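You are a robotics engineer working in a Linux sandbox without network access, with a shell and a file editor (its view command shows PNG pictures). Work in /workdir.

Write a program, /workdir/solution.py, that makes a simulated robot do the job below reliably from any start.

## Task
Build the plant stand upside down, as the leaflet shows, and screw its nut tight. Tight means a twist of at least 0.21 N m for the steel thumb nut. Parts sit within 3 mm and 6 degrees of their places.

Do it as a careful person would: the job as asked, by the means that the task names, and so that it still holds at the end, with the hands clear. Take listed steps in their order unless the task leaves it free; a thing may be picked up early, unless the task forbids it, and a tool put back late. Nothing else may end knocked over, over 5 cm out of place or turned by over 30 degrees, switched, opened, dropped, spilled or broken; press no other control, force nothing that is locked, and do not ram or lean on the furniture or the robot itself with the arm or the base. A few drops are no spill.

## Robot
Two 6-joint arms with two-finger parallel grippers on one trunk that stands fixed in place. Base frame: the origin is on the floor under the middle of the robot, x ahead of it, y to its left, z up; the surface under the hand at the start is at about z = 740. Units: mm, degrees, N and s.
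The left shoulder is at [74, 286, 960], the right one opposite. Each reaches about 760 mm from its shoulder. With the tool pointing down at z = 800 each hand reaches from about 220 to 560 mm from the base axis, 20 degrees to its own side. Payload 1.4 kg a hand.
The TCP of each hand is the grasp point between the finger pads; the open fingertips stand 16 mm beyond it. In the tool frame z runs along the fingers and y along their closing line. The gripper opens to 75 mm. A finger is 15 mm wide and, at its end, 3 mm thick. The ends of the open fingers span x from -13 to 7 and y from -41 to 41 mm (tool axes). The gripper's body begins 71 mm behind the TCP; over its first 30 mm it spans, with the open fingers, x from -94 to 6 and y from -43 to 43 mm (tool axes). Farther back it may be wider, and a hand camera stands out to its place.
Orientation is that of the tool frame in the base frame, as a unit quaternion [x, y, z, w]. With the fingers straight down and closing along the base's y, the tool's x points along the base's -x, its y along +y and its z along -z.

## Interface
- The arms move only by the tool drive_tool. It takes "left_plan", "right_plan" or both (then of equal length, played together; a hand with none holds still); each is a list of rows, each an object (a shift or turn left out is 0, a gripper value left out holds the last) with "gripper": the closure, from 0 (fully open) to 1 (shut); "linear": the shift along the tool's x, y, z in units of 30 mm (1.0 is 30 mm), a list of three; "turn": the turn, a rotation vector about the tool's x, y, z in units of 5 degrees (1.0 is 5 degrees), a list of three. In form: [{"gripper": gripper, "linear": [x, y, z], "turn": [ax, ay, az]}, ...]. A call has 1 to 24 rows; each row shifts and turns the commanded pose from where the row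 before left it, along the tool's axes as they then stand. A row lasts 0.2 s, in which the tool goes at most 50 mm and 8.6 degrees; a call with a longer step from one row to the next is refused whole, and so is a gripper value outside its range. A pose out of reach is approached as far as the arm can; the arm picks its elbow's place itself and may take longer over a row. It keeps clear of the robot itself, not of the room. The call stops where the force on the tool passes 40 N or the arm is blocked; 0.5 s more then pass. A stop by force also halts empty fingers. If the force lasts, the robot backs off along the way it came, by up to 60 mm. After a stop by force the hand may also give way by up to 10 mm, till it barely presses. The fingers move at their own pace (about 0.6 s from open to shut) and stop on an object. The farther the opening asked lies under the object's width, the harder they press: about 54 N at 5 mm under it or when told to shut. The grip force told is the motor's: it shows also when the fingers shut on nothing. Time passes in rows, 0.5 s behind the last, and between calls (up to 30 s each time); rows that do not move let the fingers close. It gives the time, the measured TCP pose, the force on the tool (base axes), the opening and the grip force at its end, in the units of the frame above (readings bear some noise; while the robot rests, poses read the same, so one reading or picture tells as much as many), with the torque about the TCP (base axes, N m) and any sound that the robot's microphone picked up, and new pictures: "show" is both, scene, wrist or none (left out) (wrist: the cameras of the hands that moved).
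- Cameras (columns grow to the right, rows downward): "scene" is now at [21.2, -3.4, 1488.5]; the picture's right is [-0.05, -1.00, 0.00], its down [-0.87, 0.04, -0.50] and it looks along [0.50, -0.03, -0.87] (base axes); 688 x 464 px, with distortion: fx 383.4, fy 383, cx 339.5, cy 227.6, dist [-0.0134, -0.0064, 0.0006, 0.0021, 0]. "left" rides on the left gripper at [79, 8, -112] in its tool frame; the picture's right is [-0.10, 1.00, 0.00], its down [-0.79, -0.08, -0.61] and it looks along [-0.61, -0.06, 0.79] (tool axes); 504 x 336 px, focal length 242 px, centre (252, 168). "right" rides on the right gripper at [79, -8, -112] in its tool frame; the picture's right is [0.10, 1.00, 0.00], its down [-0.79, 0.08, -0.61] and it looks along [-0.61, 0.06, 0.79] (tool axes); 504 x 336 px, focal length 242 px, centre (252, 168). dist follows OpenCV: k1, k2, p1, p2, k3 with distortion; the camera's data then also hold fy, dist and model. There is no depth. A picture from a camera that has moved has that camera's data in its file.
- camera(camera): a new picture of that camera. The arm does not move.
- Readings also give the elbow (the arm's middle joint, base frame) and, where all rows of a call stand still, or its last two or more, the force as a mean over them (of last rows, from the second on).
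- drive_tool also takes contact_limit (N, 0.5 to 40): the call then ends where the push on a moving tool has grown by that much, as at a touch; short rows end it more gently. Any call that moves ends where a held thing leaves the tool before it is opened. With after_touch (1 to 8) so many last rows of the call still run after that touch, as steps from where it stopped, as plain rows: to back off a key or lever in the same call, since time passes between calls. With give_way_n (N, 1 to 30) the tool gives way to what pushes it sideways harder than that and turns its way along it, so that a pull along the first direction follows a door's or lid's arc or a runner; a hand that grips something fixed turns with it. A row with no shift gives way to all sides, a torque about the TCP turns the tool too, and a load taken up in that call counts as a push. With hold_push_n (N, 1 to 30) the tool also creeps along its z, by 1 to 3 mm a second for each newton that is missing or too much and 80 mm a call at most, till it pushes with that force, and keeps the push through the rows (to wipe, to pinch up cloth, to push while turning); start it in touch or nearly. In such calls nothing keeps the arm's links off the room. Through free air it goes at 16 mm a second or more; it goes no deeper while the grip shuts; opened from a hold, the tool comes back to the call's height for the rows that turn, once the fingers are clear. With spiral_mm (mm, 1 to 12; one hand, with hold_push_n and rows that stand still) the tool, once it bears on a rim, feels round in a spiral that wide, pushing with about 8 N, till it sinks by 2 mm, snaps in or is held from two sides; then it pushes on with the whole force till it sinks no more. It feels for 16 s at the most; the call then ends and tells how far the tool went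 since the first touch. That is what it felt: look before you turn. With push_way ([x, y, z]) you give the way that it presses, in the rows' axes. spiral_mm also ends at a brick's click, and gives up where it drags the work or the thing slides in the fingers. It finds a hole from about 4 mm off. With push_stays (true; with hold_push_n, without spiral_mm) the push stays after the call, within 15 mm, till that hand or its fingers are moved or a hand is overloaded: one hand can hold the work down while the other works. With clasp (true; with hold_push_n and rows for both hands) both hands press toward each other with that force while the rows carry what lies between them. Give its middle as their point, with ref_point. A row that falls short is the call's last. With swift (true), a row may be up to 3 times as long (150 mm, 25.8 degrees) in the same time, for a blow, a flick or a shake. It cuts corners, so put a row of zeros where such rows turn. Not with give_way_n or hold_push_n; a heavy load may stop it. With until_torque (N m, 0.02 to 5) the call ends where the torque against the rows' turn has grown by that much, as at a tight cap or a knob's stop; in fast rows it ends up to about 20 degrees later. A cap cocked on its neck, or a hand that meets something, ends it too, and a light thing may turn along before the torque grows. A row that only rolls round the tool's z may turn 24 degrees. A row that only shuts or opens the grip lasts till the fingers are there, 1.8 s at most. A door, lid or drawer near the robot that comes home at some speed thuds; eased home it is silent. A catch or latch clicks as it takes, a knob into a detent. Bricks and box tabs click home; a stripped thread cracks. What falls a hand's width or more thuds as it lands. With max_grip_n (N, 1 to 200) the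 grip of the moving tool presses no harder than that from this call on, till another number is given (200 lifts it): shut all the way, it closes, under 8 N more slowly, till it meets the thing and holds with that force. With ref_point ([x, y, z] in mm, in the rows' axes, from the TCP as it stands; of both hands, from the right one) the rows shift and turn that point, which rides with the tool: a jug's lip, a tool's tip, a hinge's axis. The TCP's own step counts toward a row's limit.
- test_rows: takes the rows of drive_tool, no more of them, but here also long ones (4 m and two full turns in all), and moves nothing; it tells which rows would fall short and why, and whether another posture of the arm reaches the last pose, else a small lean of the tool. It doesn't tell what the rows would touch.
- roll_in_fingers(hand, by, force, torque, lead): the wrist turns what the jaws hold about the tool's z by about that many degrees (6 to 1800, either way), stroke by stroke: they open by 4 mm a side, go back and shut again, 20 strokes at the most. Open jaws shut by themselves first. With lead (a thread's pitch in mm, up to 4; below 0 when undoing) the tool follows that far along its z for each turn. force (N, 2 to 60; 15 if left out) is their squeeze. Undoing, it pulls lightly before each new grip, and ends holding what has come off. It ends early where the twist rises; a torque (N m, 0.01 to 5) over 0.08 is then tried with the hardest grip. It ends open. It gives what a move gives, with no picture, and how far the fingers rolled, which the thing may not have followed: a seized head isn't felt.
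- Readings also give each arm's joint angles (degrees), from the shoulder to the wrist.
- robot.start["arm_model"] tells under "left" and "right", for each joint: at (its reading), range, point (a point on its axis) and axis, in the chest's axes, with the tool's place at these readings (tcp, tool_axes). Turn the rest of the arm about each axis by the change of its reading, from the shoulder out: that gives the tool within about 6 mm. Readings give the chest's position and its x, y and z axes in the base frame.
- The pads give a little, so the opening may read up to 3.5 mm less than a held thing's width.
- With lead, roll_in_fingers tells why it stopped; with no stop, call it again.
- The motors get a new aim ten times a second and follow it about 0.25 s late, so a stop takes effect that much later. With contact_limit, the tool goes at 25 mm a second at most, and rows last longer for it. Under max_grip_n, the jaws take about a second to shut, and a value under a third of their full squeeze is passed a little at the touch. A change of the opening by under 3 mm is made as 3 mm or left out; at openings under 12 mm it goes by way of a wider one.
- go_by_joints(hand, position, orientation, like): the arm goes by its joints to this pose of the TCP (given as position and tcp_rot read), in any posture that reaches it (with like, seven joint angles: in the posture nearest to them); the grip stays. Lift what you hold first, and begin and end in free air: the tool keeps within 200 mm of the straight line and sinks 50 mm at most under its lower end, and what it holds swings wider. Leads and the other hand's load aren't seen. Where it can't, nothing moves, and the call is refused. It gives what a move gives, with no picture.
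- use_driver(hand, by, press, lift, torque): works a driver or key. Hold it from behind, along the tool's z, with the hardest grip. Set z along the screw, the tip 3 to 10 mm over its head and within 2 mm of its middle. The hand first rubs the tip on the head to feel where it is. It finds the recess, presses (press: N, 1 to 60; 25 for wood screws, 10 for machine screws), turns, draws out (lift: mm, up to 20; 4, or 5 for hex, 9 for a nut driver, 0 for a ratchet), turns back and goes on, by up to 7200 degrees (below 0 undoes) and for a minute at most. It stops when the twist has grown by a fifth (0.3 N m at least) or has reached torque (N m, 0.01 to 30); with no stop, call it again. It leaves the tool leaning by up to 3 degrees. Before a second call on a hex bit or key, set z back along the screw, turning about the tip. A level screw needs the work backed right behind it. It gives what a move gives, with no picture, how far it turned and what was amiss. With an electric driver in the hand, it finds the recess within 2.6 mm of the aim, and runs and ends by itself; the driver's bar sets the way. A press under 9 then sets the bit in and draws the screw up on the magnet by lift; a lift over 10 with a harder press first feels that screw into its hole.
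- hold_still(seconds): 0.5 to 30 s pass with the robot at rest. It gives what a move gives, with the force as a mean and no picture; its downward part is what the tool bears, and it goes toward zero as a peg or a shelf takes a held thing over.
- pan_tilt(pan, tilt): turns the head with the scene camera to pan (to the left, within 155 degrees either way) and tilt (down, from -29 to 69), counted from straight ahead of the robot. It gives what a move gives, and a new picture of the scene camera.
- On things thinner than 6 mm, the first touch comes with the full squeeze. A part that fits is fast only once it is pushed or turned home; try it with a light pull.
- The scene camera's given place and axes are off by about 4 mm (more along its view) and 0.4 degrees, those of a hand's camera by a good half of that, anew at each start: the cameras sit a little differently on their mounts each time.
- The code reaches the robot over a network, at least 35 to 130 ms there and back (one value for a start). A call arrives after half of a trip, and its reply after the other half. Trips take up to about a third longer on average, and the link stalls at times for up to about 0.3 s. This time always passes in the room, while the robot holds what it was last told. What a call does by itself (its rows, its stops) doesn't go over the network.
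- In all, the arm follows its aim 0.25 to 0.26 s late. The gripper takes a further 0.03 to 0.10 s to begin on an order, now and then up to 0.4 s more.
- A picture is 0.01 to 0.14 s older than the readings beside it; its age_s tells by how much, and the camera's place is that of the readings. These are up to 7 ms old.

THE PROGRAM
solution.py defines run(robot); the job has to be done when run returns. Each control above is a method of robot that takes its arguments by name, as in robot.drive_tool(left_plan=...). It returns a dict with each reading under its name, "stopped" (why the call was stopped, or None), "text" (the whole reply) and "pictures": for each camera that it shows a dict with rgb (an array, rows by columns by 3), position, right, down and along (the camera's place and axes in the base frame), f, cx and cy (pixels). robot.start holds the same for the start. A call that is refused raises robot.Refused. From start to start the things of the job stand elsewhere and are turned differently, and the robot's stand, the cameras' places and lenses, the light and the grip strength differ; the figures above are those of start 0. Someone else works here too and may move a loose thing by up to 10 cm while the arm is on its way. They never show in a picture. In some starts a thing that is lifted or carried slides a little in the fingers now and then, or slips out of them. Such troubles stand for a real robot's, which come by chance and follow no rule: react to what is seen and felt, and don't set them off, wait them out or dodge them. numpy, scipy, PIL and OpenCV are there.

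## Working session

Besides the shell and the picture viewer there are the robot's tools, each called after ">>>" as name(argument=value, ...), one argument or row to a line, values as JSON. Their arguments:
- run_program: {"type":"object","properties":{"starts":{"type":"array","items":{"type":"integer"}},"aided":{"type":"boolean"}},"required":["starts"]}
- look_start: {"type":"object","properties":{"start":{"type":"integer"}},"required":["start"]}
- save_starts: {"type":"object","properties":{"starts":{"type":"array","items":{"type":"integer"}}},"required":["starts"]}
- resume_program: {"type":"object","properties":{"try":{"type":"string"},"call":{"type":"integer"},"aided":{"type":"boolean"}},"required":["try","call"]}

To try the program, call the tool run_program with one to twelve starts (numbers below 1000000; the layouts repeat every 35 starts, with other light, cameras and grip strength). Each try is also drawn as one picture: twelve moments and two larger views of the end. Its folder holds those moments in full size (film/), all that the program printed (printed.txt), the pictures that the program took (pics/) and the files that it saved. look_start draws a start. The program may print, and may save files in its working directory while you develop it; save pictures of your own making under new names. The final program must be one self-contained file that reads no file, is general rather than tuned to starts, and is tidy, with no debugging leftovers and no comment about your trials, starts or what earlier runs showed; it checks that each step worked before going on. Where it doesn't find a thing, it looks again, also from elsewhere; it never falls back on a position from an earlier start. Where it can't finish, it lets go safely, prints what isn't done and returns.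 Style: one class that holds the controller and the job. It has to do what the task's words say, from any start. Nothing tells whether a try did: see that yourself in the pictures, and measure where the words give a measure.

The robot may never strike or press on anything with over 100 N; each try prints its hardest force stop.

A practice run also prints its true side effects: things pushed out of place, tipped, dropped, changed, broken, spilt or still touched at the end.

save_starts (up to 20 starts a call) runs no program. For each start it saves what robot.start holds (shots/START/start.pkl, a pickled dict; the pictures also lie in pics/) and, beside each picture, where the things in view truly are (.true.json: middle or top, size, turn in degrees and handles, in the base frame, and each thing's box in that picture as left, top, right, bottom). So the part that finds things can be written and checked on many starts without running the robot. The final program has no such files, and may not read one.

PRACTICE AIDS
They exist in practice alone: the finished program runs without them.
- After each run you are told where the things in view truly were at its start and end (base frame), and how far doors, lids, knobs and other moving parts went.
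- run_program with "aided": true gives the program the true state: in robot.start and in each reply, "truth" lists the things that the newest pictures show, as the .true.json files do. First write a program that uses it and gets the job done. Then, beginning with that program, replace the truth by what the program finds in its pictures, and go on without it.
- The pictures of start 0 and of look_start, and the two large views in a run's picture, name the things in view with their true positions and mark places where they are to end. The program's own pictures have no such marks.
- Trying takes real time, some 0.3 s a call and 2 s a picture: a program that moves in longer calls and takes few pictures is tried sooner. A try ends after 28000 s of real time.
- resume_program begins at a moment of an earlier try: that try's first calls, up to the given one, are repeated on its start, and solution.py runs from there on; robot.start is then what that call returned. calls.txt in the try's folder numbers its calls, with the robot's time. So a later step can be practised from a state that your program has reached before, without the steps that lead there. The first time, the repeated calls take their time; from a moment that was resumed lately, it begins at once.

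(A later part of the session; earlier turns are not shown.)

View /workdir/v/m.png

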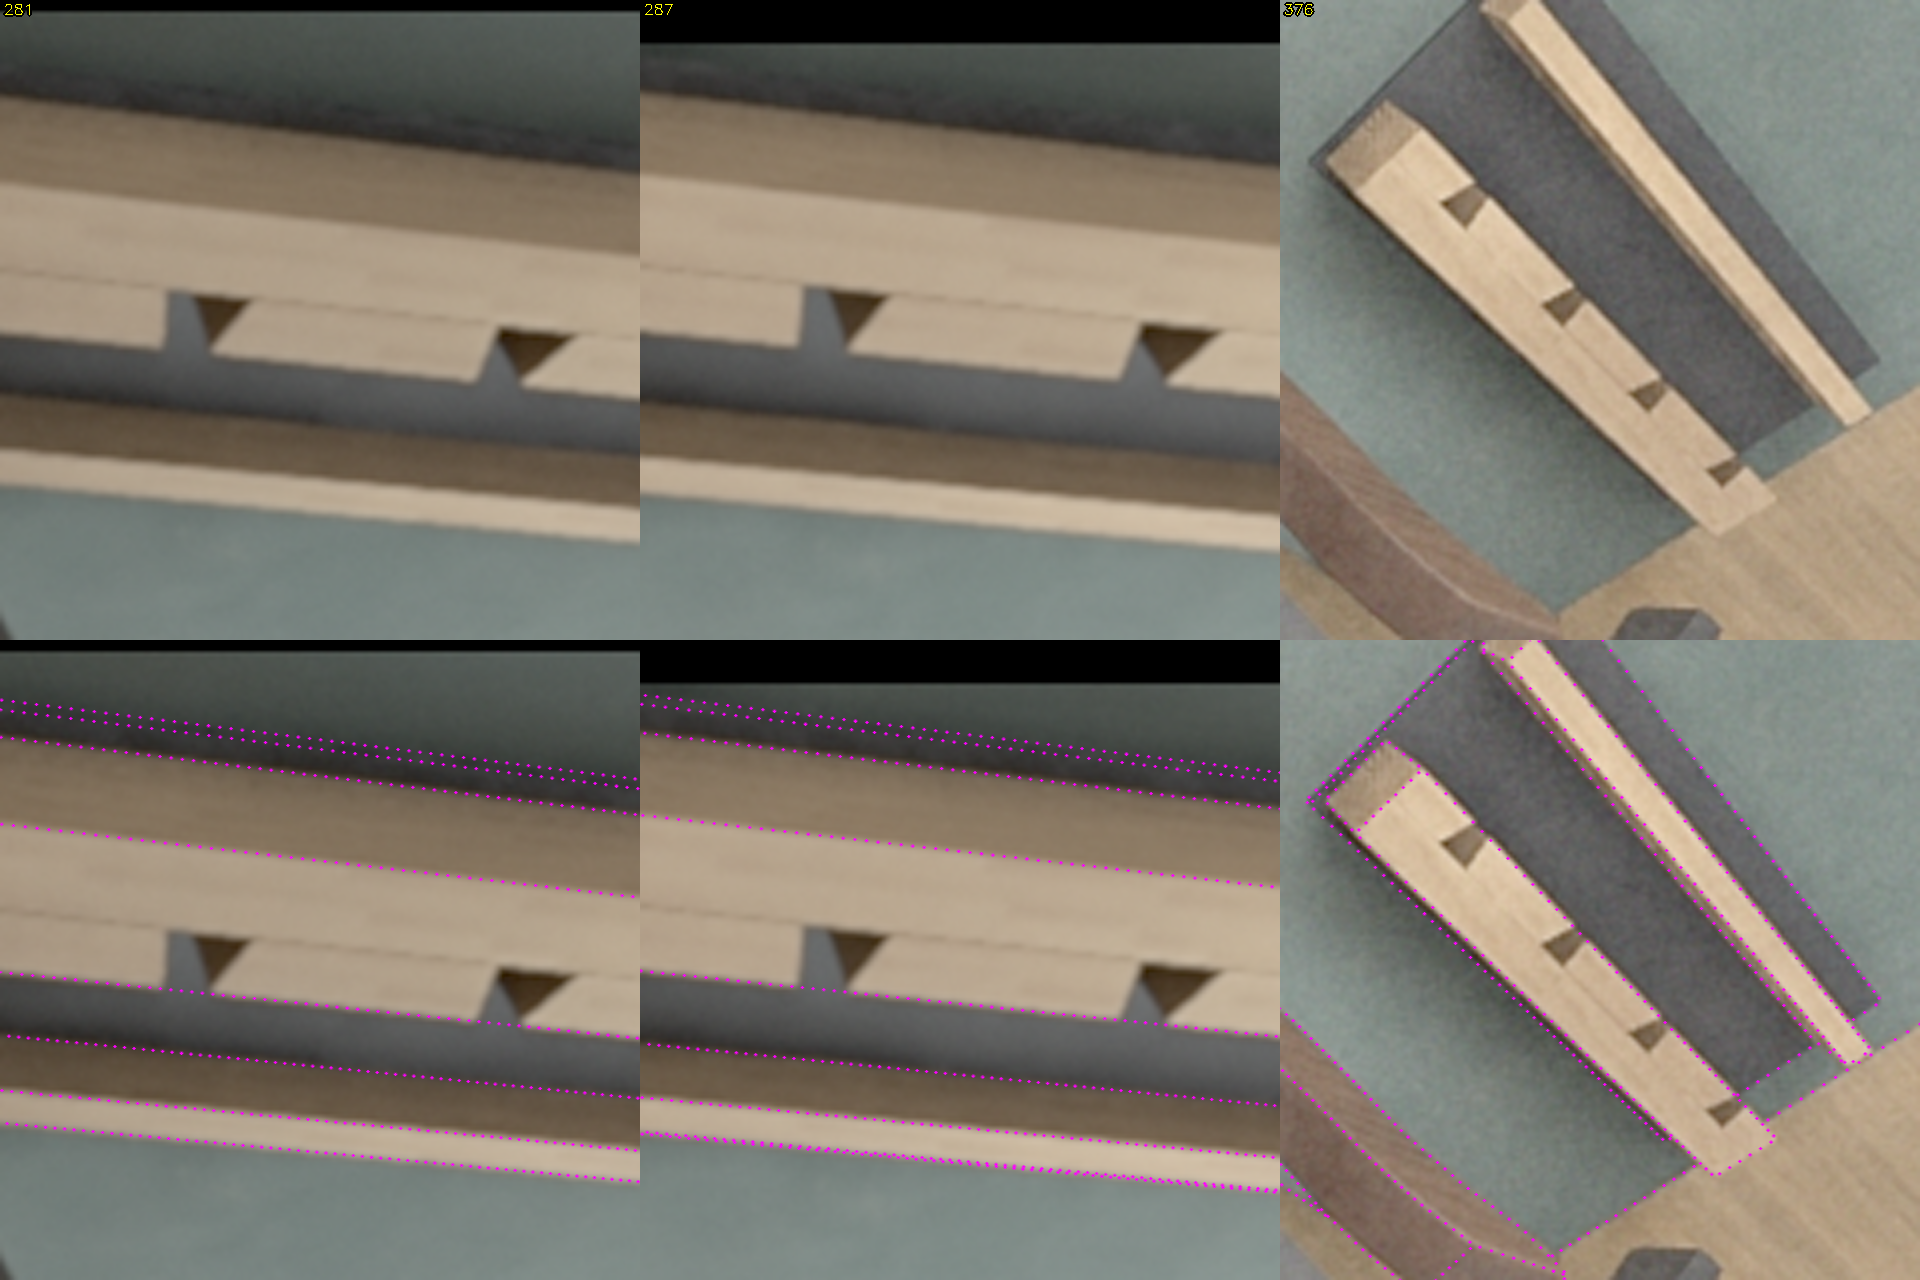

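```bash
cd /workdir; wc -l p/*.py; cat mk.sh; cat dev.py
```

```text
   207 p/10_geometry.py
   203 p/20_shapes.py
    66 p/25_hand.py
   160 p/30_vision.py
   121 p/35_colour.py
    77 p/37_grasps.py
   180 p/40_state.py
   249 p/50_seeing.py
   250 p/60_moving.py
   170 p/70_planning.py
   365 p/80_job.py
    97 p/85_nut.py
     3 p/90_run.py
  2148 total
#!/bin/bash
# mk.sh [resume.pkl|-] [stop tag|-] [extra file]: development build of solution.py
cd /workdir; r=${1:--}; t=${2:--}
(cat p/[1-8]*.py; echo; [ $r = - ] && echo "RESUME=None" || echo "RESUME='/workdir/$r'"; echo "STOP='$t'"; cat dev.py $3) > solution.py
python -m pyflakes solution.py 2>/dev/null; python -c "import ast;ast.parse(open('solution.py').read())"
[ $r = - ] || python -c "import pickle;print('call',pickle.load(open('$r','rb'))[0])"

# ======== development wrapper
import os, pickle, time, traceback, sys
sys.path.insert(0,'/workdir')
np.set_printoptions(precision=1,suppress=True,linewidth=200)
LOG=open('log.txt','w',buffering=1)
class Counted:
    def __init__(s,robot): s.r=robot; s.start=robot.start; s.n=0; s.Refused=robot.Refused; s.clock=0
    def __getattr__(s,k):
        def f(**a):
            s.n+=1; r=getattr(s.r,k)(**a); s.clock=r.get('clock',s.clock)
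            t=[l for l in r.get('text','').split('\n') if l and not any(l.startswith(p) for p in('clock','left_','right_','chest','head','right joints','left joints'))]
            if k!='camera' and t and t!=['every row is in reach']: LOG.write(f'   [{s.n}] {k}: {" | ".join(t)[:330]}\n')
            return r
        return f
def tw(T): return twist(T)*[1,1,1,57.3,57.3,57.3]
class Dev(StandBuilder):
    def say(s,*a): LOG.write(f'[{s.robot.n} {s.robot.clock:.0f}s] '+' '.join(str(x) for x in a)+'\n')
    def dump(s): return {k:v for k,v in s.__dict__.items() if k not in('robot','reply')}|{'reply':{k:v for k,v in s.reply.items() if k!='pictures'}}
    def mark(s,tag):
        os.makedirs('st',exist_ok=True); pickle.dump((s.robot.n,s.dump()),open(f'st/{tag}.pkl','wb')); s.say('MARK',tag)
        if tag==STOP: raise KeyboardInterrupt
    def note(s,camera,picture):
        p=super().note(camera,picture); os.makedirs('pk',exist_ok=True)
        pickle.dump((s.dump(),p),open(f'pk/{s.robot.n:03d}.pkl','wb')); return p
    def fit(s,picture,name,*a):
        f=super().fit(picture,name,*a)
        if f and f['length']>=12: picture.setdefault('notes',[]).append(f"{'WIDE-' if a else ''}{name}:{f['support']:.2f}/{f['length']:.0f}/{f['surprise']:.0f}")
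        return f
    def slid(s,p,name,e):
        notes=list(p.get('notes',[])); before=s.local[name]; r=super().slid(p,name,e); p['notes']=notes
        if r: s.say('SLID',name,p['camera'],tw(shift(z=-8)@s.local[name]@inv(before)@shift(z=8)))
        return r
    def shot(s,p,suffix=''):
        v=inv(s.eye(p['camera'])); im=cv2.resize((255*(p['rgb'][:,:,::-1]/255.)**.8).astype(np.uint8),None,fx=2,fy=2,interpolation=cv2.INTER_CUBIC)
        for n in s.local:
            for u,w in outline(p,MESH[kind_of(n)],v@s.pose(n),s.screen(p,[n]),4)['pixels']: cv2.circle(im,(int((u+.5)*32-8),int((w+.5)*32-8)),12,(0,0,255) if n in s.missed else (255,0,255),-1,cv2.LINE_AA,4)
        os.makedirs('ov',exist_ok=True); cv2.imwrite(f'ov/{s.robot.n:03d}.jpg',im,[1,88])
    def take_in(s,p,leave_out=()):
        super().take_in(p,leave_out); s.shot(p); h=p['camera']
        s.say('look',h,f'doubt {s.doubt(h):.1f}' if h in SIDE else '',' '.join(p.pop('notes',[])),'MISSED '+','.join(s.missed) if s.missed else ''); return p
    def find(s,p,name):
        ok=super().find(p,name); s.shot(p)
        s.say('find',name,ok,*((s.pose(name)[:3,3],f'yaw {heading(s.pose(name)):.0f} tilt {tilt(s.pose(name)):.0f}') if ok else ()),' '.join(p.pop('notes',[]))); return ok
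    def travel(s,h,T):
        ok=super().travel(h,T)
        if not ok: s.say('TRAVEL FAILED',h,T[:3,3])
        return ok
    def take(s,name,h,G,w):
        s.say('take',name,h,f'lean {180-tilt(G):.0f}',G[:3,3]); ok=super().take(name,h,G,w); s.say(' took',ok,f'gap {s.opening(h)}',tw(inv(G)@inv(s.local[name])) if ok else ''); return ok
    def move_stand(s,T):
        s.say('move stand',s.pose('top')[:3,3],f"{heading(s.pose('top')):.0f} ->",T[:3,3],f'{heading(T):.0f}'); super().move_stand(T); s.say(' stand at',s.pose('top')[:3,3],f"{heading(s.pose('top')):.0f}")
    def move_part(s,n,T):
        s.say('move part',n,s.pose(n)[:3,3],'->',T[:3,3],T[:3,2]); super().move_part(n,T)
    def enter(s,name,seat,gate,*a):
        s.trace=(name,seat,gate); ok=super().enter(name,seat,gate,*a); s.say('enter',name,ok); return ok
    def drive(s,h,path,free=True,push=0.,**k):
        s.info=dict(free=free,push=np.ravel(push)[-1],load=s.load(h),trim=s.trim[h].copy()); return super().drive(h,path,free,push,**k)
    def let_go(s,*a): s.trace=None; return super().let_go(*a)
    def send(s,h,steps,**k):
        push=round(float(getattr(s,'info',{}).get('push',0)),1); ok=super().send(h,steps,**k); r=s.reply
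        with open('sends.pkl','ab') as f: pickle.dump(dict(n=s.robot.n,hand=h,aim=s.aim[h],ok=ok,k=k,q=s.joints[h],want=s.wanted[h],way=s.way[h],F=r[h+'_ft_force'],M=r[h+'_ft_torque'],held=s.held(h),clock=r['clock'],gap=s.opening(h),info=s.__dict__.pop('info',None)),f)
        if getattr(s,'trace',None) and s.parent[s.trace[0]]==h:
            name,seat,gate=s.trace; at=inv(s.pose(SEATS[kind_of(name)][0])@seat@shift(z=gate))
            s.say('   at',tw(at@s.pose(name)),'want',tw(at@s.goal(h)@s.local[name])[:3],'push',push)
        return ok
def run(robot):
    if RESUME:
        b=Dev(Counted(type('R',(),{'start':pickle.load(open('/workdir/shots/0/start.pkl','rb')),'Refused':0})()))
        n,d=pickle.load(open(RESUME,'rb')); b.__dict__.update(d); b.robot=Counted(robot); b.robot.n=n; b.trace=None
    else: b=Dev(Counted(robot))
    t=time.time()
    try: MAIN(b)
    except KeyboardInterrupt: pass
    except Exception: LOG.write(traceback.format_exc()); print(traceback.format_exc()[-500:])
    b.say('END',b.fitted); print('fitted',b.fitted,f'real {time.time()-t:.0f}s cpu {time.process_time():.0f}s')
def MAIN(b): b.build()
```

```bash
cd /workdir; cat p/10_geometry.py p/20_shapes.py p/25_hand.py
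```

```text
"""Builds the plant stand upside down and screws its nut tight.

The parts are found by colour and measured by fitting their outlines to the edges in the pictures.
One Kalman filter holds the parts' places together with the errors of the arms and the cameras.
Poses are 4 x 4 matrices in mm. Angles are degrees, except in twists (shift, then rotation vector).
"""
import heapq
import re

import cv2
import numpy as np
from scipy.spatial.transform import Rotation


# ---------------------------------------------------------------- poses

def unit(v):
    v = np.asarray(v, float)
    return v / (np.linalg.norm(v, axis=-1, keepdims=True) + 1e-12)


def identity(shape=()):
    return np.broadcast_to(np.eye(4), shape + (4, 4)).copy()


def shift(x=0.0, y=0.0, z=0.0):
    T = identity(np.broadcast(x, y, z).shape)
    T[..., 0, 3], T[..., 1, 3], T[..., 2, 3] = x, y, z
    return T


def turn(axis, angle):
    angle = np.radians(angle)
    i, j = (axis + 1) % 3, (axis + 2) % 3
    T = identity(np.shape(angle))
    T[..., i, i] = T[..., j, j] = np.cos(angle)
    T[..., j, i], T[..., i, j] = np.sin(angle), -np.sin(angle)
    return T


def rx(angle):
    return turn(0, angle)


def ry(angle):
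    return turn(1, angle)


def rz(angle):
    return turn(2, angle)


def frame(rotation, position=(0, 0, 0)):
    T = np.eye(4)
    T[:3, :3], T[:3, 3] = rotation, position
    return T


def inv(T):
    return np.linalg.inv(T)


def apply(T, points):
    """The points as moved by a pose, or by each pose of a stack."""
    points = np.asarray(points, float)
    return points @ np.swapaxes(T[..., :3, :3], -1, -2) + (T[:3, 3] if T.ndim == 2 else T[..., None, :3, 3])


def motion(step):
    return frame(cv2.Rodrigues(np.asarray(step[3:], float))[0], step[:3])


def twist(T):
    return np.r_[T[:3, 3], Rotation.from_matrix(T[:3, :3]).as_rotvec()]


def adjoint(T):
    """Carries a twist from the axes of T to the axes that T is given in."""
    R = T[:3, :3]
    return np.block([[R, np.cross(T[:3, 3], R.T).T], [np.zeros((3, 3)), R]])


def spread(mm, degrees):
    """The covariance of a twist with these standard deviations (one for all three axes, or one each)."""
    return np.diag(np.r_[np.broadcast_to(mm, 3), np.radians(np.broadcast_to(degrees, 3))] ** 2)


def turned(T, covariance):
    """A covariance given along the outer axes, as seen along the axes of T."""
    R = np.kron(np.eye(2), T[:3, :3])
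    return R.T @ covariance @ R


def heading(T):
    return np.degrees(np.arctan2(T[..., 1, 0], T[..., 0, 0]))


def tilt(T):
    return np.degrees(np.arccos(np.clip(T[..., 2, 2], -1, 1)))


def angle_of(T):
    return np.degrees(np.arccos(np.clip((np.trace(T, axis1=-2, axis2=-1) - 2) / 2, -1, 1)))


def wrap(angle, period=360):
    return (angle + period / 2) % period - period / 2


def grid(*axes):
    return [a.ravel() for a in np.meshgrid(*axes, indexing='ij')]


def between(A, B, mm, degrees):
    """Poses on the straight way from A (left out) to B, in steps no longer than given."""
    step = twist(inv(A) @ B)
    count = int(max(np.linalg.norm(step[:3]) / mm, np.degrees(np.linalg.norm(step[3:])) / degrees)) + 1
    return np.array([A @ motion(step * i / count) for i in range(1, count + 1)])


# ---------------------------------------------------------------- arms

SIDE = {'left': 1.0, 'right': -1.0}
OTHER = {'left': 'right', 'right': 'left'}
DOWN = ry(180)
JOINT_RANGE = np.array([[-148, -88, 25, -88, 2, -118], [173, 118, 175, 88, 178, 118]])
JOINT_PLAY = np.array([0.13, 0, 0, 0, 0.08, 0])
JOINT_DRAG = np.array([0.13, 0.2, 0.2, 0.18, 0.17, 0.17])
JOINT_STIFFNESS = np.array([80, 80, 80, 10, 10, 10])  # N m per radian
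MOUNT = {'left': shift(79.5, 7.8, -112.85) @ rz(95.6) @ rx(-37.74),
         'right': shift(79.55, -7.8, -111.2) @ rz(84.43) @ rx(-37.74)}


def shoulder(hand):
    return shift(60, 300 * SIDE[hand], 960)


def links(hand, q):
    """The frames behind the six joints and the tool's frame, for joint angles or a stack of them."""
    s = SIDE[hand]
    q = np.moveaxis(np.asarray(q, float), -1, 0)
    steps = [shoulder(hand) @ rz(-s * q[0]), shift(20) @ ry(q[1]), shift(z=264) @ ry(q[2]),
             shift(-60, 0, 245) @ ry(q[3]), shift(z=74) @ rx(-s * q[4]), ry(q[5]),
             shift(44, -166.3 * s) @ rx(90 * s)]
    for i in range(1, 7):
        steps[i] = steps[i - 1] @ steps[i]
    return steps


def screws(hand, q):
    """The twist of the tool, in base axes, for a degree at each joint."""
    s = SIDE[hand]
    axes = [(0, 0, -s), (0, 1, 0), (0, 1, 0), (0, 1, 0), (-s, 0, 0), (0, 1, 0)]
    return np.radians([adjoint(T)[:, 3:] @ axis for T, axis in zip(links(hand, q), axes)]).T


def bend(hand, q, point, force, torque=(0, 0, 0)):
    """The degrees by which the joints' aims must lead for the tool to exert a force at a point and a torque (N m)."""
    moment = np.cross(apply(links(hand, q)[6], point), force) + 1000 * np.asarray(torque)
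    return np.degrees(np.degrees(np.r_[force, moment] @ screws(hand, q)) / 1000 / JOINT_STIFFNESS)


def levers(hand, q):
    """How far the hand stands out from each joint that its weight bends, as a share of the reach."""
    frames = links(hand, q)
    middle = (frames[6] @ shift(-44, 0, -100))[..., :3, 3]
    result = np.zeros(np.shape(q))
    for i in (1, 2, 3):
        result[..., i] = ((middle - frames[i][..., :3, 3]) * frames[0][..., :3, 0]).sum(-1) / 500
    return result


def joints_for(hand, T):
    """The joint angles for a tool pose or a stack of them. Out of reach, the elbow comes out straight."""
    s = SIDE[hand]
    x, z = T[..., :3, 0], T[..., :3, 2]
    wrist = T[..., :3, 3] - 166.3 * z - 44 * x - shoulder(hand)[:3, 3]
    bearing = np.arctan2(wrist[..., 1], wrist[..., 0])
    plane = rz(np.degrees(bearing))
    outward, across = plane[..., :3, 0], plane[..., :3, 1]
    pitch = (np.arctan2((z * outward).sum(-1), z[..., 2]) + np.pi / 4) % (2 * np.pi) - np.pi / 4
    q5 = np.arccos(np.clip(-s * (z * across).sum(-1), -1, 1))
    r = np.hypot(wrist[..., 0], wrist[..., 1]) - 20 - 74 * np.sin(pitch)
    h = wrist[..., 2] - 74 * np.cos(pitch)
    upper, fore = 264.0, np.hypot(60, 245)
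    bend = np.arccos(np.clip((r * r + h * h - upper ** 2 - fore ** 2) / (2 * upper * fore), -1, 1))
    q2 = np.arctan2(r, h) - np.arctan2(fore * np.sin(bend), upper + fore * np.cos(bend))
    q3 = bend + np.arctan2(60, 245)
    plain = (plane @ ry(np.degrees(pitch)))[..., :3, 0]
    q6 = -s * np.arctan2((np.cross(plain, x) * z).sum(-1), (plain * x).sum(-1))
    return np.degrees(np.stack([-s * bearing, q2, q3, pitch - q2 - q3, q5, q6], -1))


def joint_room(q):
    """Degrees left to the nearest end of a joint's range."""
    return np.minimum(q - JOINT_RANGE[0], JOINT_RANGE[1] - q).min(-1)


def tool_reading(reply, hand):
    return frame(Rotation.from_quat(reply[hand + '_tcp_rot']).as_matrix(), reply[hand + '_position'])


def camera_reading(picture):
    axes = np.array([picture['right'], picture['down'], picture['along']], float).T
    return frame(Rotation.from_matrix(axes).as_matrix(), picture['position'])


# ---------------------------------------------------------------- shapes
# A mesh holds edges, the normals of the two faces at each edge, and triangles.
# A solid is a box with rounded upright edges: its pose, its half sizes and the rounding.

def loft(rings):
    """A closed mesh through rings of equally many points."""
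    V = np.asarray(rings, float)
    following = np.roll(V, -1, 1)
    caps = [-np.cross(V[0], following[0]).sum(0), np.cross(V[-1], following[-1]).sum(0)]
    if caps[1] @ (V[-1] - V[-2]).mean(0) < caps[0] @ (V[1] - V[0]).mean(0):
        return loft(V[:, ::-1])

    def capped(middle, first, last):
        return np.concatenate([np.broadcast_to(first, V[:1].shape), middle, np.broadcast_to(last, V[:1].shape)])

    def rows(*sets):
        return np.concatenate([np.stack(s, 2).reshape(-1, len(s), 3) for s in sets])

    N = unit(capped(np.cross(following[1:] - V[:-1], V[1:] - following[:-1]), *caps))
    W = capped(V, V[0].mean(0), V[-1].mean(0))
    X = np.roll(W, -1, 1)
    return {'edges': rows((V, following), (V[:-1], V[1:])),
            'normals': rows((N[:-1], N[1:]), (np.roll(N[1:-1], 1, 1), N[1:-1])),
            'faces': rows((W[1:-1], X[1:-1], X[2:]), (W[:-2], X[1:-1], W[1:-1]))}


def ring(radius, z, count=12, x=0.0):
    a = np.arange(count) * 2 * np.pi / count
    radius *= 1 + (np.pi / count) ** 2 / 3
    return np.c_[x + radius * np.cos(a), radius * np.sin(a), np.full(count, z)]


def rectangle(x0, x1, y0, y1, z):
    return np.array([[x1, y1, z], [x0, y1, z], [x0, y0, z], [x1, y0, z]], float)


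def square(half, z):
    return rectangle(-half, half, -half, half, z)


def lathe(profile, count=24, x=0.0):
    return loft([ring(radius, z, count, x) for radius, z in profile])


def box(x0, x1, y0, y1, z0, z1):
    return loft([rectangle(x0, x1, y0, y1, z) for z in (z0, z1)])


def rim(points, normal, closed=True):
    """The rim of a hole in a face with this normal."""
    edges = np.stack([points, np.roll(points, -1, 0)], 1).astype(float)[:None if closed else -1]
    return {'edges': edges, 'normals': np.tile([normal, np.zeros(3)], (len(edges), 1, 1)),
            'faces': np.zeros((0, 3, 3))}


def join(*meshes):
    return {key: np.concatenate([mesh[key] for mesh in meshes]) for key in meshes[0]}


def placed(T, mesh):
    return {'edges': apply(T, mesh['edges']), 'normals': mesh['normals'] @ T[:3, :3].T,
            'faces': apply(T, mesh['faces'])}


def skin(mesh, spacing):
    """Points about this far apart all over a mesh, its corners first."""
    weights = np.array([(i, j, 14 - i - j) for i in range(15) for j in range(15 - i)]) / 14
    points = np.concatenate([mesh['faces'].reshape(-1, 3), (weights @ mesh['faces']).reshape(-1, 3)])
    return points[np.unique(np.round(points / spacing), axis=0, return_index=True)[1]]


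def block(x0, x1, y0, y1, z0, z1, rounding=0.0, pose=np.eye(4)):
    return (pose @ shift((x0 + x1) / 2, (y0 + y1) / 2, (z0 + z1) / 2),
            np.array([x1 - x0, y1 - y0, z1 - z0]) / 2, rounding)


def post(radius, z0, z1, x=0.0, pose=np.eye(4)):
    return block(x - radius, x + radius, -radius, radius, z0, z1, radius, pose)


def corners(solid):
    """The lower and the upper ring of a solid."""
    pose, half, rounding = solid
    angle = np.radians(np.arange(16) * 22.5 + 11.25 if rounding else np.arange(4) * 90 + 45)
    around = np.c_[np.cos(angle), np.sin(angle)]
    around = np.sign(around) * (half[:2] - rounding) + around * rounding
    return apply(pose, [np.c_[around, np.full(len(around), z)] for z in (-half[2], half[2])])


def distance(points, solids, far=60.0):
    """The signed distance of each point from the nearest solid, or far if that is less."""
    result = np.full(len(points), far, float)
    x, y, z = np.ascontiguousarray(points.T)
    for pose, half, rounding in solids:
        (cx, cy, cz), (ex, ey, ez) = pose[:3, 3], np.abs(pose[:3, :3]) @ half + far
        near = np.flatnonzero(np.abs(z - cz) < ez)
        near = near[(np.abs(x[near] - cx) < ex) & (np.abs(y[near] - cy) < ey)]
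        out = np.abs((points[near] - pose[:3, 3]) @ pose[:3, :3]) - half + [rounding, rounding, 0]
        side = signed_length(out[:, 0], out[:, 1]) - rounding
        result[near] = np.minimum(result[near], signed_length(side, out[:, 2]))
    return result


def signed_length(a, b):
    return np.hypot(np.maximum(a, 0), np.maximum(b, 0)) + np.minimum(np.maximum(a, b), 0)


# ---------------------------------------------------------------- the kit
# Each thing's frame lies in the middle of its underside. A leg's lies at the foot of its dovetail's
# neck, with x along the leg. The board's lies on its upper face, with x away from the robot.

UP = np.array([0.0, 0.0, 1.0])
BOARD_THICKNESS = 12.0
ROD_TIP = 173.0
LEG_LOWER = [(0, 0), (8.8, 1.6), (17.6, 4.0), (27.1, 7.5), (35.4, 14.6), (44.5, 24.4), (53.1, 38.5),
             (60.3, 53.9), (66.5, 68.4), (74.8, 79.5), (83.9, 87.3), (88.0, 97.3)]
LEG_UPPER = [(0, 39.2), (6.0, 39.2), (12.1, 39.2), (18.5, 39.7), (24.9, 42.8), (32.9, 49.4), (39.5, 59.0),
             (46.1, 70.3), (52.1, 82.0), (58.0, 90.0), (66.2, 97.3), (74.0, 97.3)]


def pillar_mesh():
    def around(points, z):
        return np.concatenate([apply(rz(90 * k), [(x, y, z) for x, y in points]) for k in range(4)])

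    side = [(24.05, -12), (24.05, -3.8), (13.85, -6.9), (13.85, 6.9), (24.05, 3.8), (24.05, 12)]
    head = loft([around([side[0], side[-1]], z) for z in (81, 127)])
    below = head['edges'][:, :, 2].min(1) < 126
    head['edges'], head['normals'] = head['edges'][below], head['normals'][below]
    slot = rim([(24, -3.8, 127), (24, -3.8, 87), (24, 3.8, 87), (24, 3.8, 127)], (1, 0, 0), closed=False)
    tenon = loft([square(10.5, -0.3), square(12, 2.8), square(12, 15.7)])
    shaft = lathe([(19.9, 15.7), (19.9, 21.7), (14, 26.6), (13.4, 33), (14.4, 40), (17.7, 52), (19.3, 64), (15.3, 73),
                   (15.4, 81)])
    return join(head, rim(around(side, 127), UP), *[placed(rz(90 * k), slot) for k in range(4)],
                rim(ring(4.3, 127), UP), rim(ring(4.3, -0.3), -UP), tenon, shaft)


def leg_mesh():
    body = loft([[(a, -6.8, b), (a, 6.8, b), (c, 6.8, d), (c, -6.8, d)] for (a, b), (c, d) in zip(LEG_LOWER, LEG_UPPER)])
    dovetail = loft([[(0, -neck, z), (0, neck, z), (-length, wide, z), (-length, -wide, z)]
                     for z, neck, wide, length in ((-0.2, 2, 5.4, 9.9), (2.8, 3.5, 6.8, 10.95), (39.5, 3.5, 6.8, 10.95))])
    return join(body, dovetail)


def leg_solids():
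    solids = [block(-11, 0, -7, 7, 0, 39.5)]
    for i in range(0, 11, 2):
        (x, z), (a, b), angle = cv2.minAreaRect(np.float32(LEG_LOWER[i:i + 3] + LEG_UPPER[i:i + 3]))
        solids.append(block(-a / 2, a / 2, -7, 7, -b / 2, b / 2, pose=shift(x, 0, z) @ ry(-angle)))
    return solids


def board_mesh():
    ends = rectangle(-160, 160, -400, 400, 0)
    border = np.concatenate([np.linspace(ends[i - 1], ends[i], 10, endpoint=False) for i in range(4)])
    return loft([border - BOARD_THICKNESS * UP, border])


MESH = {
    'top': join(lathe([(83.1, 0), (86.85, 4.1), (86.8, 8.9), (80.8, 15.7)], 72),
                lathe([(3.8, 15.7), (3.8, ROD_TIP - 2), (3, ROD_TIP)], 12),
                *[lathe([(3.75, 15.7), (3.75, 26), (3, 29)], 12, x) for x in (-48, 48)]),
    'cleat': join(box(-65, 65, -22, 22, 0, 18),
                  *[rim(hole, UP * way) for z, way in ((18, 1), (0, -1))
                    for hole in (square(12.2, z), ring(4.25, z, x=48), ring(4.25, z, x=-48))]),
    'pillar': pillar_mesh(),
    'leg': leg_mesh(),
    'plate': join(lathe([(30, 0), (30, 2.9)], 40), lathe([(10.45, 2.9), (10.45, 12)]), rim(ring(4, 12), UP),
                  rim(ring(4, 0), -UP)),
    'nut': join(lathe([(9.1, 0), (9.1, 4.4)]), lathe([(14.8, 4.4), (14.8, 17.1)], 32), rim(ring(3.7, 17.1), UP),
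                rim(ring(4.2, 0), -UP)),
    'board': board_mesh(),
    'rack': join(box(-43, 43, -117, 117, 0, 3.7), box(-39, -14.8, -114, 114, 3.7, 32),
                 box(18.9, 27.5, -114, 114, 3.7, 21.4)),
    'socket': join(box(-45, 45, -45, 45, 0, 4), box(-30, 30, -30, 30, 4, 22), rim(square(12.7, 22), UP)),
}
SOLIDS = {
    'top': [post(86.7, 0, 16), post(3.8, 16, ROD_TIP), post(3.8, 16, 29, 48), post(3.8, 16, 29, -48)],
    'cleat': [block(-65, 65, -22, 22, 0, 18)],
    'pillar': [block(-12, 12, -12, 12, 0, 16), post(19.9, 16, 24), post(14.5, 24, 45), post(18, 45, 81),
               block(-24, 24, -24, 24, 81, 127, 20)],
    'leg': leg_solids(),
    'plate': [post(30, 0, 2.9), post(10.45, 2.9, 12)],
    'nut': [post(9.1, 0, 4.4), post(14.8, 4.4, 17.1)],
    'board': [block(-160, 160, -400, 400, -BOARD_THICKNESS, 0)],
    'rack': [block(-43, 43, -117, 117, 0, 3.7), block(-39, -14.8, -114, 114, 0, 32),
             block(18.9, 27.5, -114, 114, 0, 21.4)],
    'socket': [block(-45, 45, -45, 45, 0, 4), block(-30, 30, -30, 30, 0, 22)],
}
SKIN = {kind: skin(mesh, 8) for kind, mesh in MESH.items()}
WEIGHT = {'top': 2.8, 'cleat': 0.6, 'pillar': 0.8, 'leg': 0.3, 'plate': 0.9, 'nut': 0.85}
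LEGS = ['leg1', 'leg2', 'leg3', 'leg4']
PARTS = ['top', 'cleat', 'pillar', *LEGS, 'plate', 'nut']
HOLDERS = {'rack': shift(-1, -254), 'socket': shift(80, 290)}
IN_RACK = {leg: shift(-14.3, 84 - 56 * i, 9.5) @ ry(0.7) for i, leg in enumerate(LEGS)}
TABLE = block(-900, 900, -1200, 1200, -100, -BOARD_THICKNESS)
BACKDROP = [block(0, 600, y0, y1, 0, 290, pose=shift(x, 0, -BOARD_THICKNESS) @ ry(12))
            for x, y0, y1 in ((192, -900, 240), (300, 240, 450), (215, 450, 1200))]


def kind_of(name):
    return name.rstrip('1234')


# ---------------------------------------------------------------- the robot's body
# A finger's sections, from its tip to its root: z, the two ends in x, and the inner and outer face in y.

FINGER = np.array([(14.5, -5.3, 6.3, 0, 2.4), (1.6, -16.3, 6.3, -0.15, 4.6), (-13.4, -29.8, 6.3, 0.7, 7.5),
                   (-33.4, -47.9, 6.3, 2, 16.1), (-56.4, -86, 6.3, 3.4, 25.5)])
FINGER_BULK = np.array([(16, -11, 7, 0, 3.5), (1.6, -18, 7.3, 0, 5.6), (-13.4, -31, 7.5, 0, 8.7),
                        (-33.4, -50, 7.5, 0, 17.5), (-56.4, -90, 7.5, 0, 27), (-70, -90, 7.5, 0, 28)])
FULL_OPENING = 75.0
PALM = block(-94, 8, -50, 50, -100, -57)
MOTOR = post(33, -200, -100, -44)
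STALK = block(-15, 85, -10, 10, -140, -122)
ARM_SOLIDS = [post(48, -110, 45), post(48, -45, 305), block(-98, 35, -42, 42, -35, 275, 35), post(42, -35, 112)]
ARM_BALLS = [(1, 50, [(0, 0, 130), (0, 0, 200), (0, 0, 264)]),
             (2, 48, [(-45, 0, 30), (-60, 0, 85), (-60, 0, 140), (-60, 0, 195), (-60, 0, 245)]),
             (3, 45, [(0, 0, 37), (0, 0, 74)])]
TRUNK = [block(-200, 150, -426, 426, 700, 856), post(32, 856, 1500, -59)]
HAND_BALLS = np.array([(x, y * side, z, radius) for side in (1, -1) for x, y, z, radius in
                       ((-5, 33, -5, 27), (-9, 45, -57, 31), (-72, 45, -63, 32), (83, 5, -125, 26))]
                      + [(-44, 0, -131, 40), (-53, 0, -186, 40)])


def finger_mesh(opening, side, sections):
    return loft([rectangle(x0, x1, side * (opening / 2 + inner), side * (opening / 2 + outer), z)
                 for z, x0, x1, inner, outer in sections])


def fingers_mesh(opening, sections):
    return join(finger_mesh(opening, 1, sections), finger_mesh(opening, -1, sections))


def lens_solid(hand):
    return block(-14, 14, -14, 14, -24, 2, pose=MOUNT[hand])


def finger_solids(opening):
    return [block(root[1], root[2], *sorted((s * opening / 2, s * (opening / 2 + root[4]))), root[0], tip[0])
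            for tip, root in zip(FINGER_BULK, FINGER_BULK[1:]) for s in (1, -1)]


def moved_solids(T, solids):
    return [(T @ pose, half, rounding) for pose, half, rounding in solids]


def faces_of(solids):
    return np.concatenate([loft(corners(solid))['faces'] for solid in solids])


FINGER_SKIN = np.r_[rectangle(-11, 7, 0, 3.5, 16), skin(finger_mesh(0, 1, FINGER_BULK), 8)]
BODY_SKIN = {hand: skin({'faces': faces_of([PALM, MOTOR, STALK, lens_solid(hand)])}, 13) for hand in SIDE}


def hand_skin(hand, opening):
    finger = FINGER_SKIN + [0, opening / 2, 0]
    return np.r_[finger, finger * [1, -1, 1], BODY_SKIN[hand]]


def body_room(hand, q):
    """For each row of joint readings: how far the hand is from where the robot stops it short of its own body."""
    frames = links(hand, q)
    balls = apply(frames[6], HAND_BALLS[:, :3])
    fixed = distance(balls.reshape(-1, 3), TRUNK + [post(41, -110, 20, pose=shoulder(hand))], 90).reshape(len(q), -1)
    on_arm = apply(inv(frames[1]) @ frames[6], HAND_BALLS[:, :3])
    upper_arm = np.linalg.norm(on_arm - np.clip(on_arm[..., 2:], 0, 264) * UP, axis=2) - 38
    return (np.minimum(fixed, upper_arm) - HAND_BALLS[:, 3]).min(1)
```

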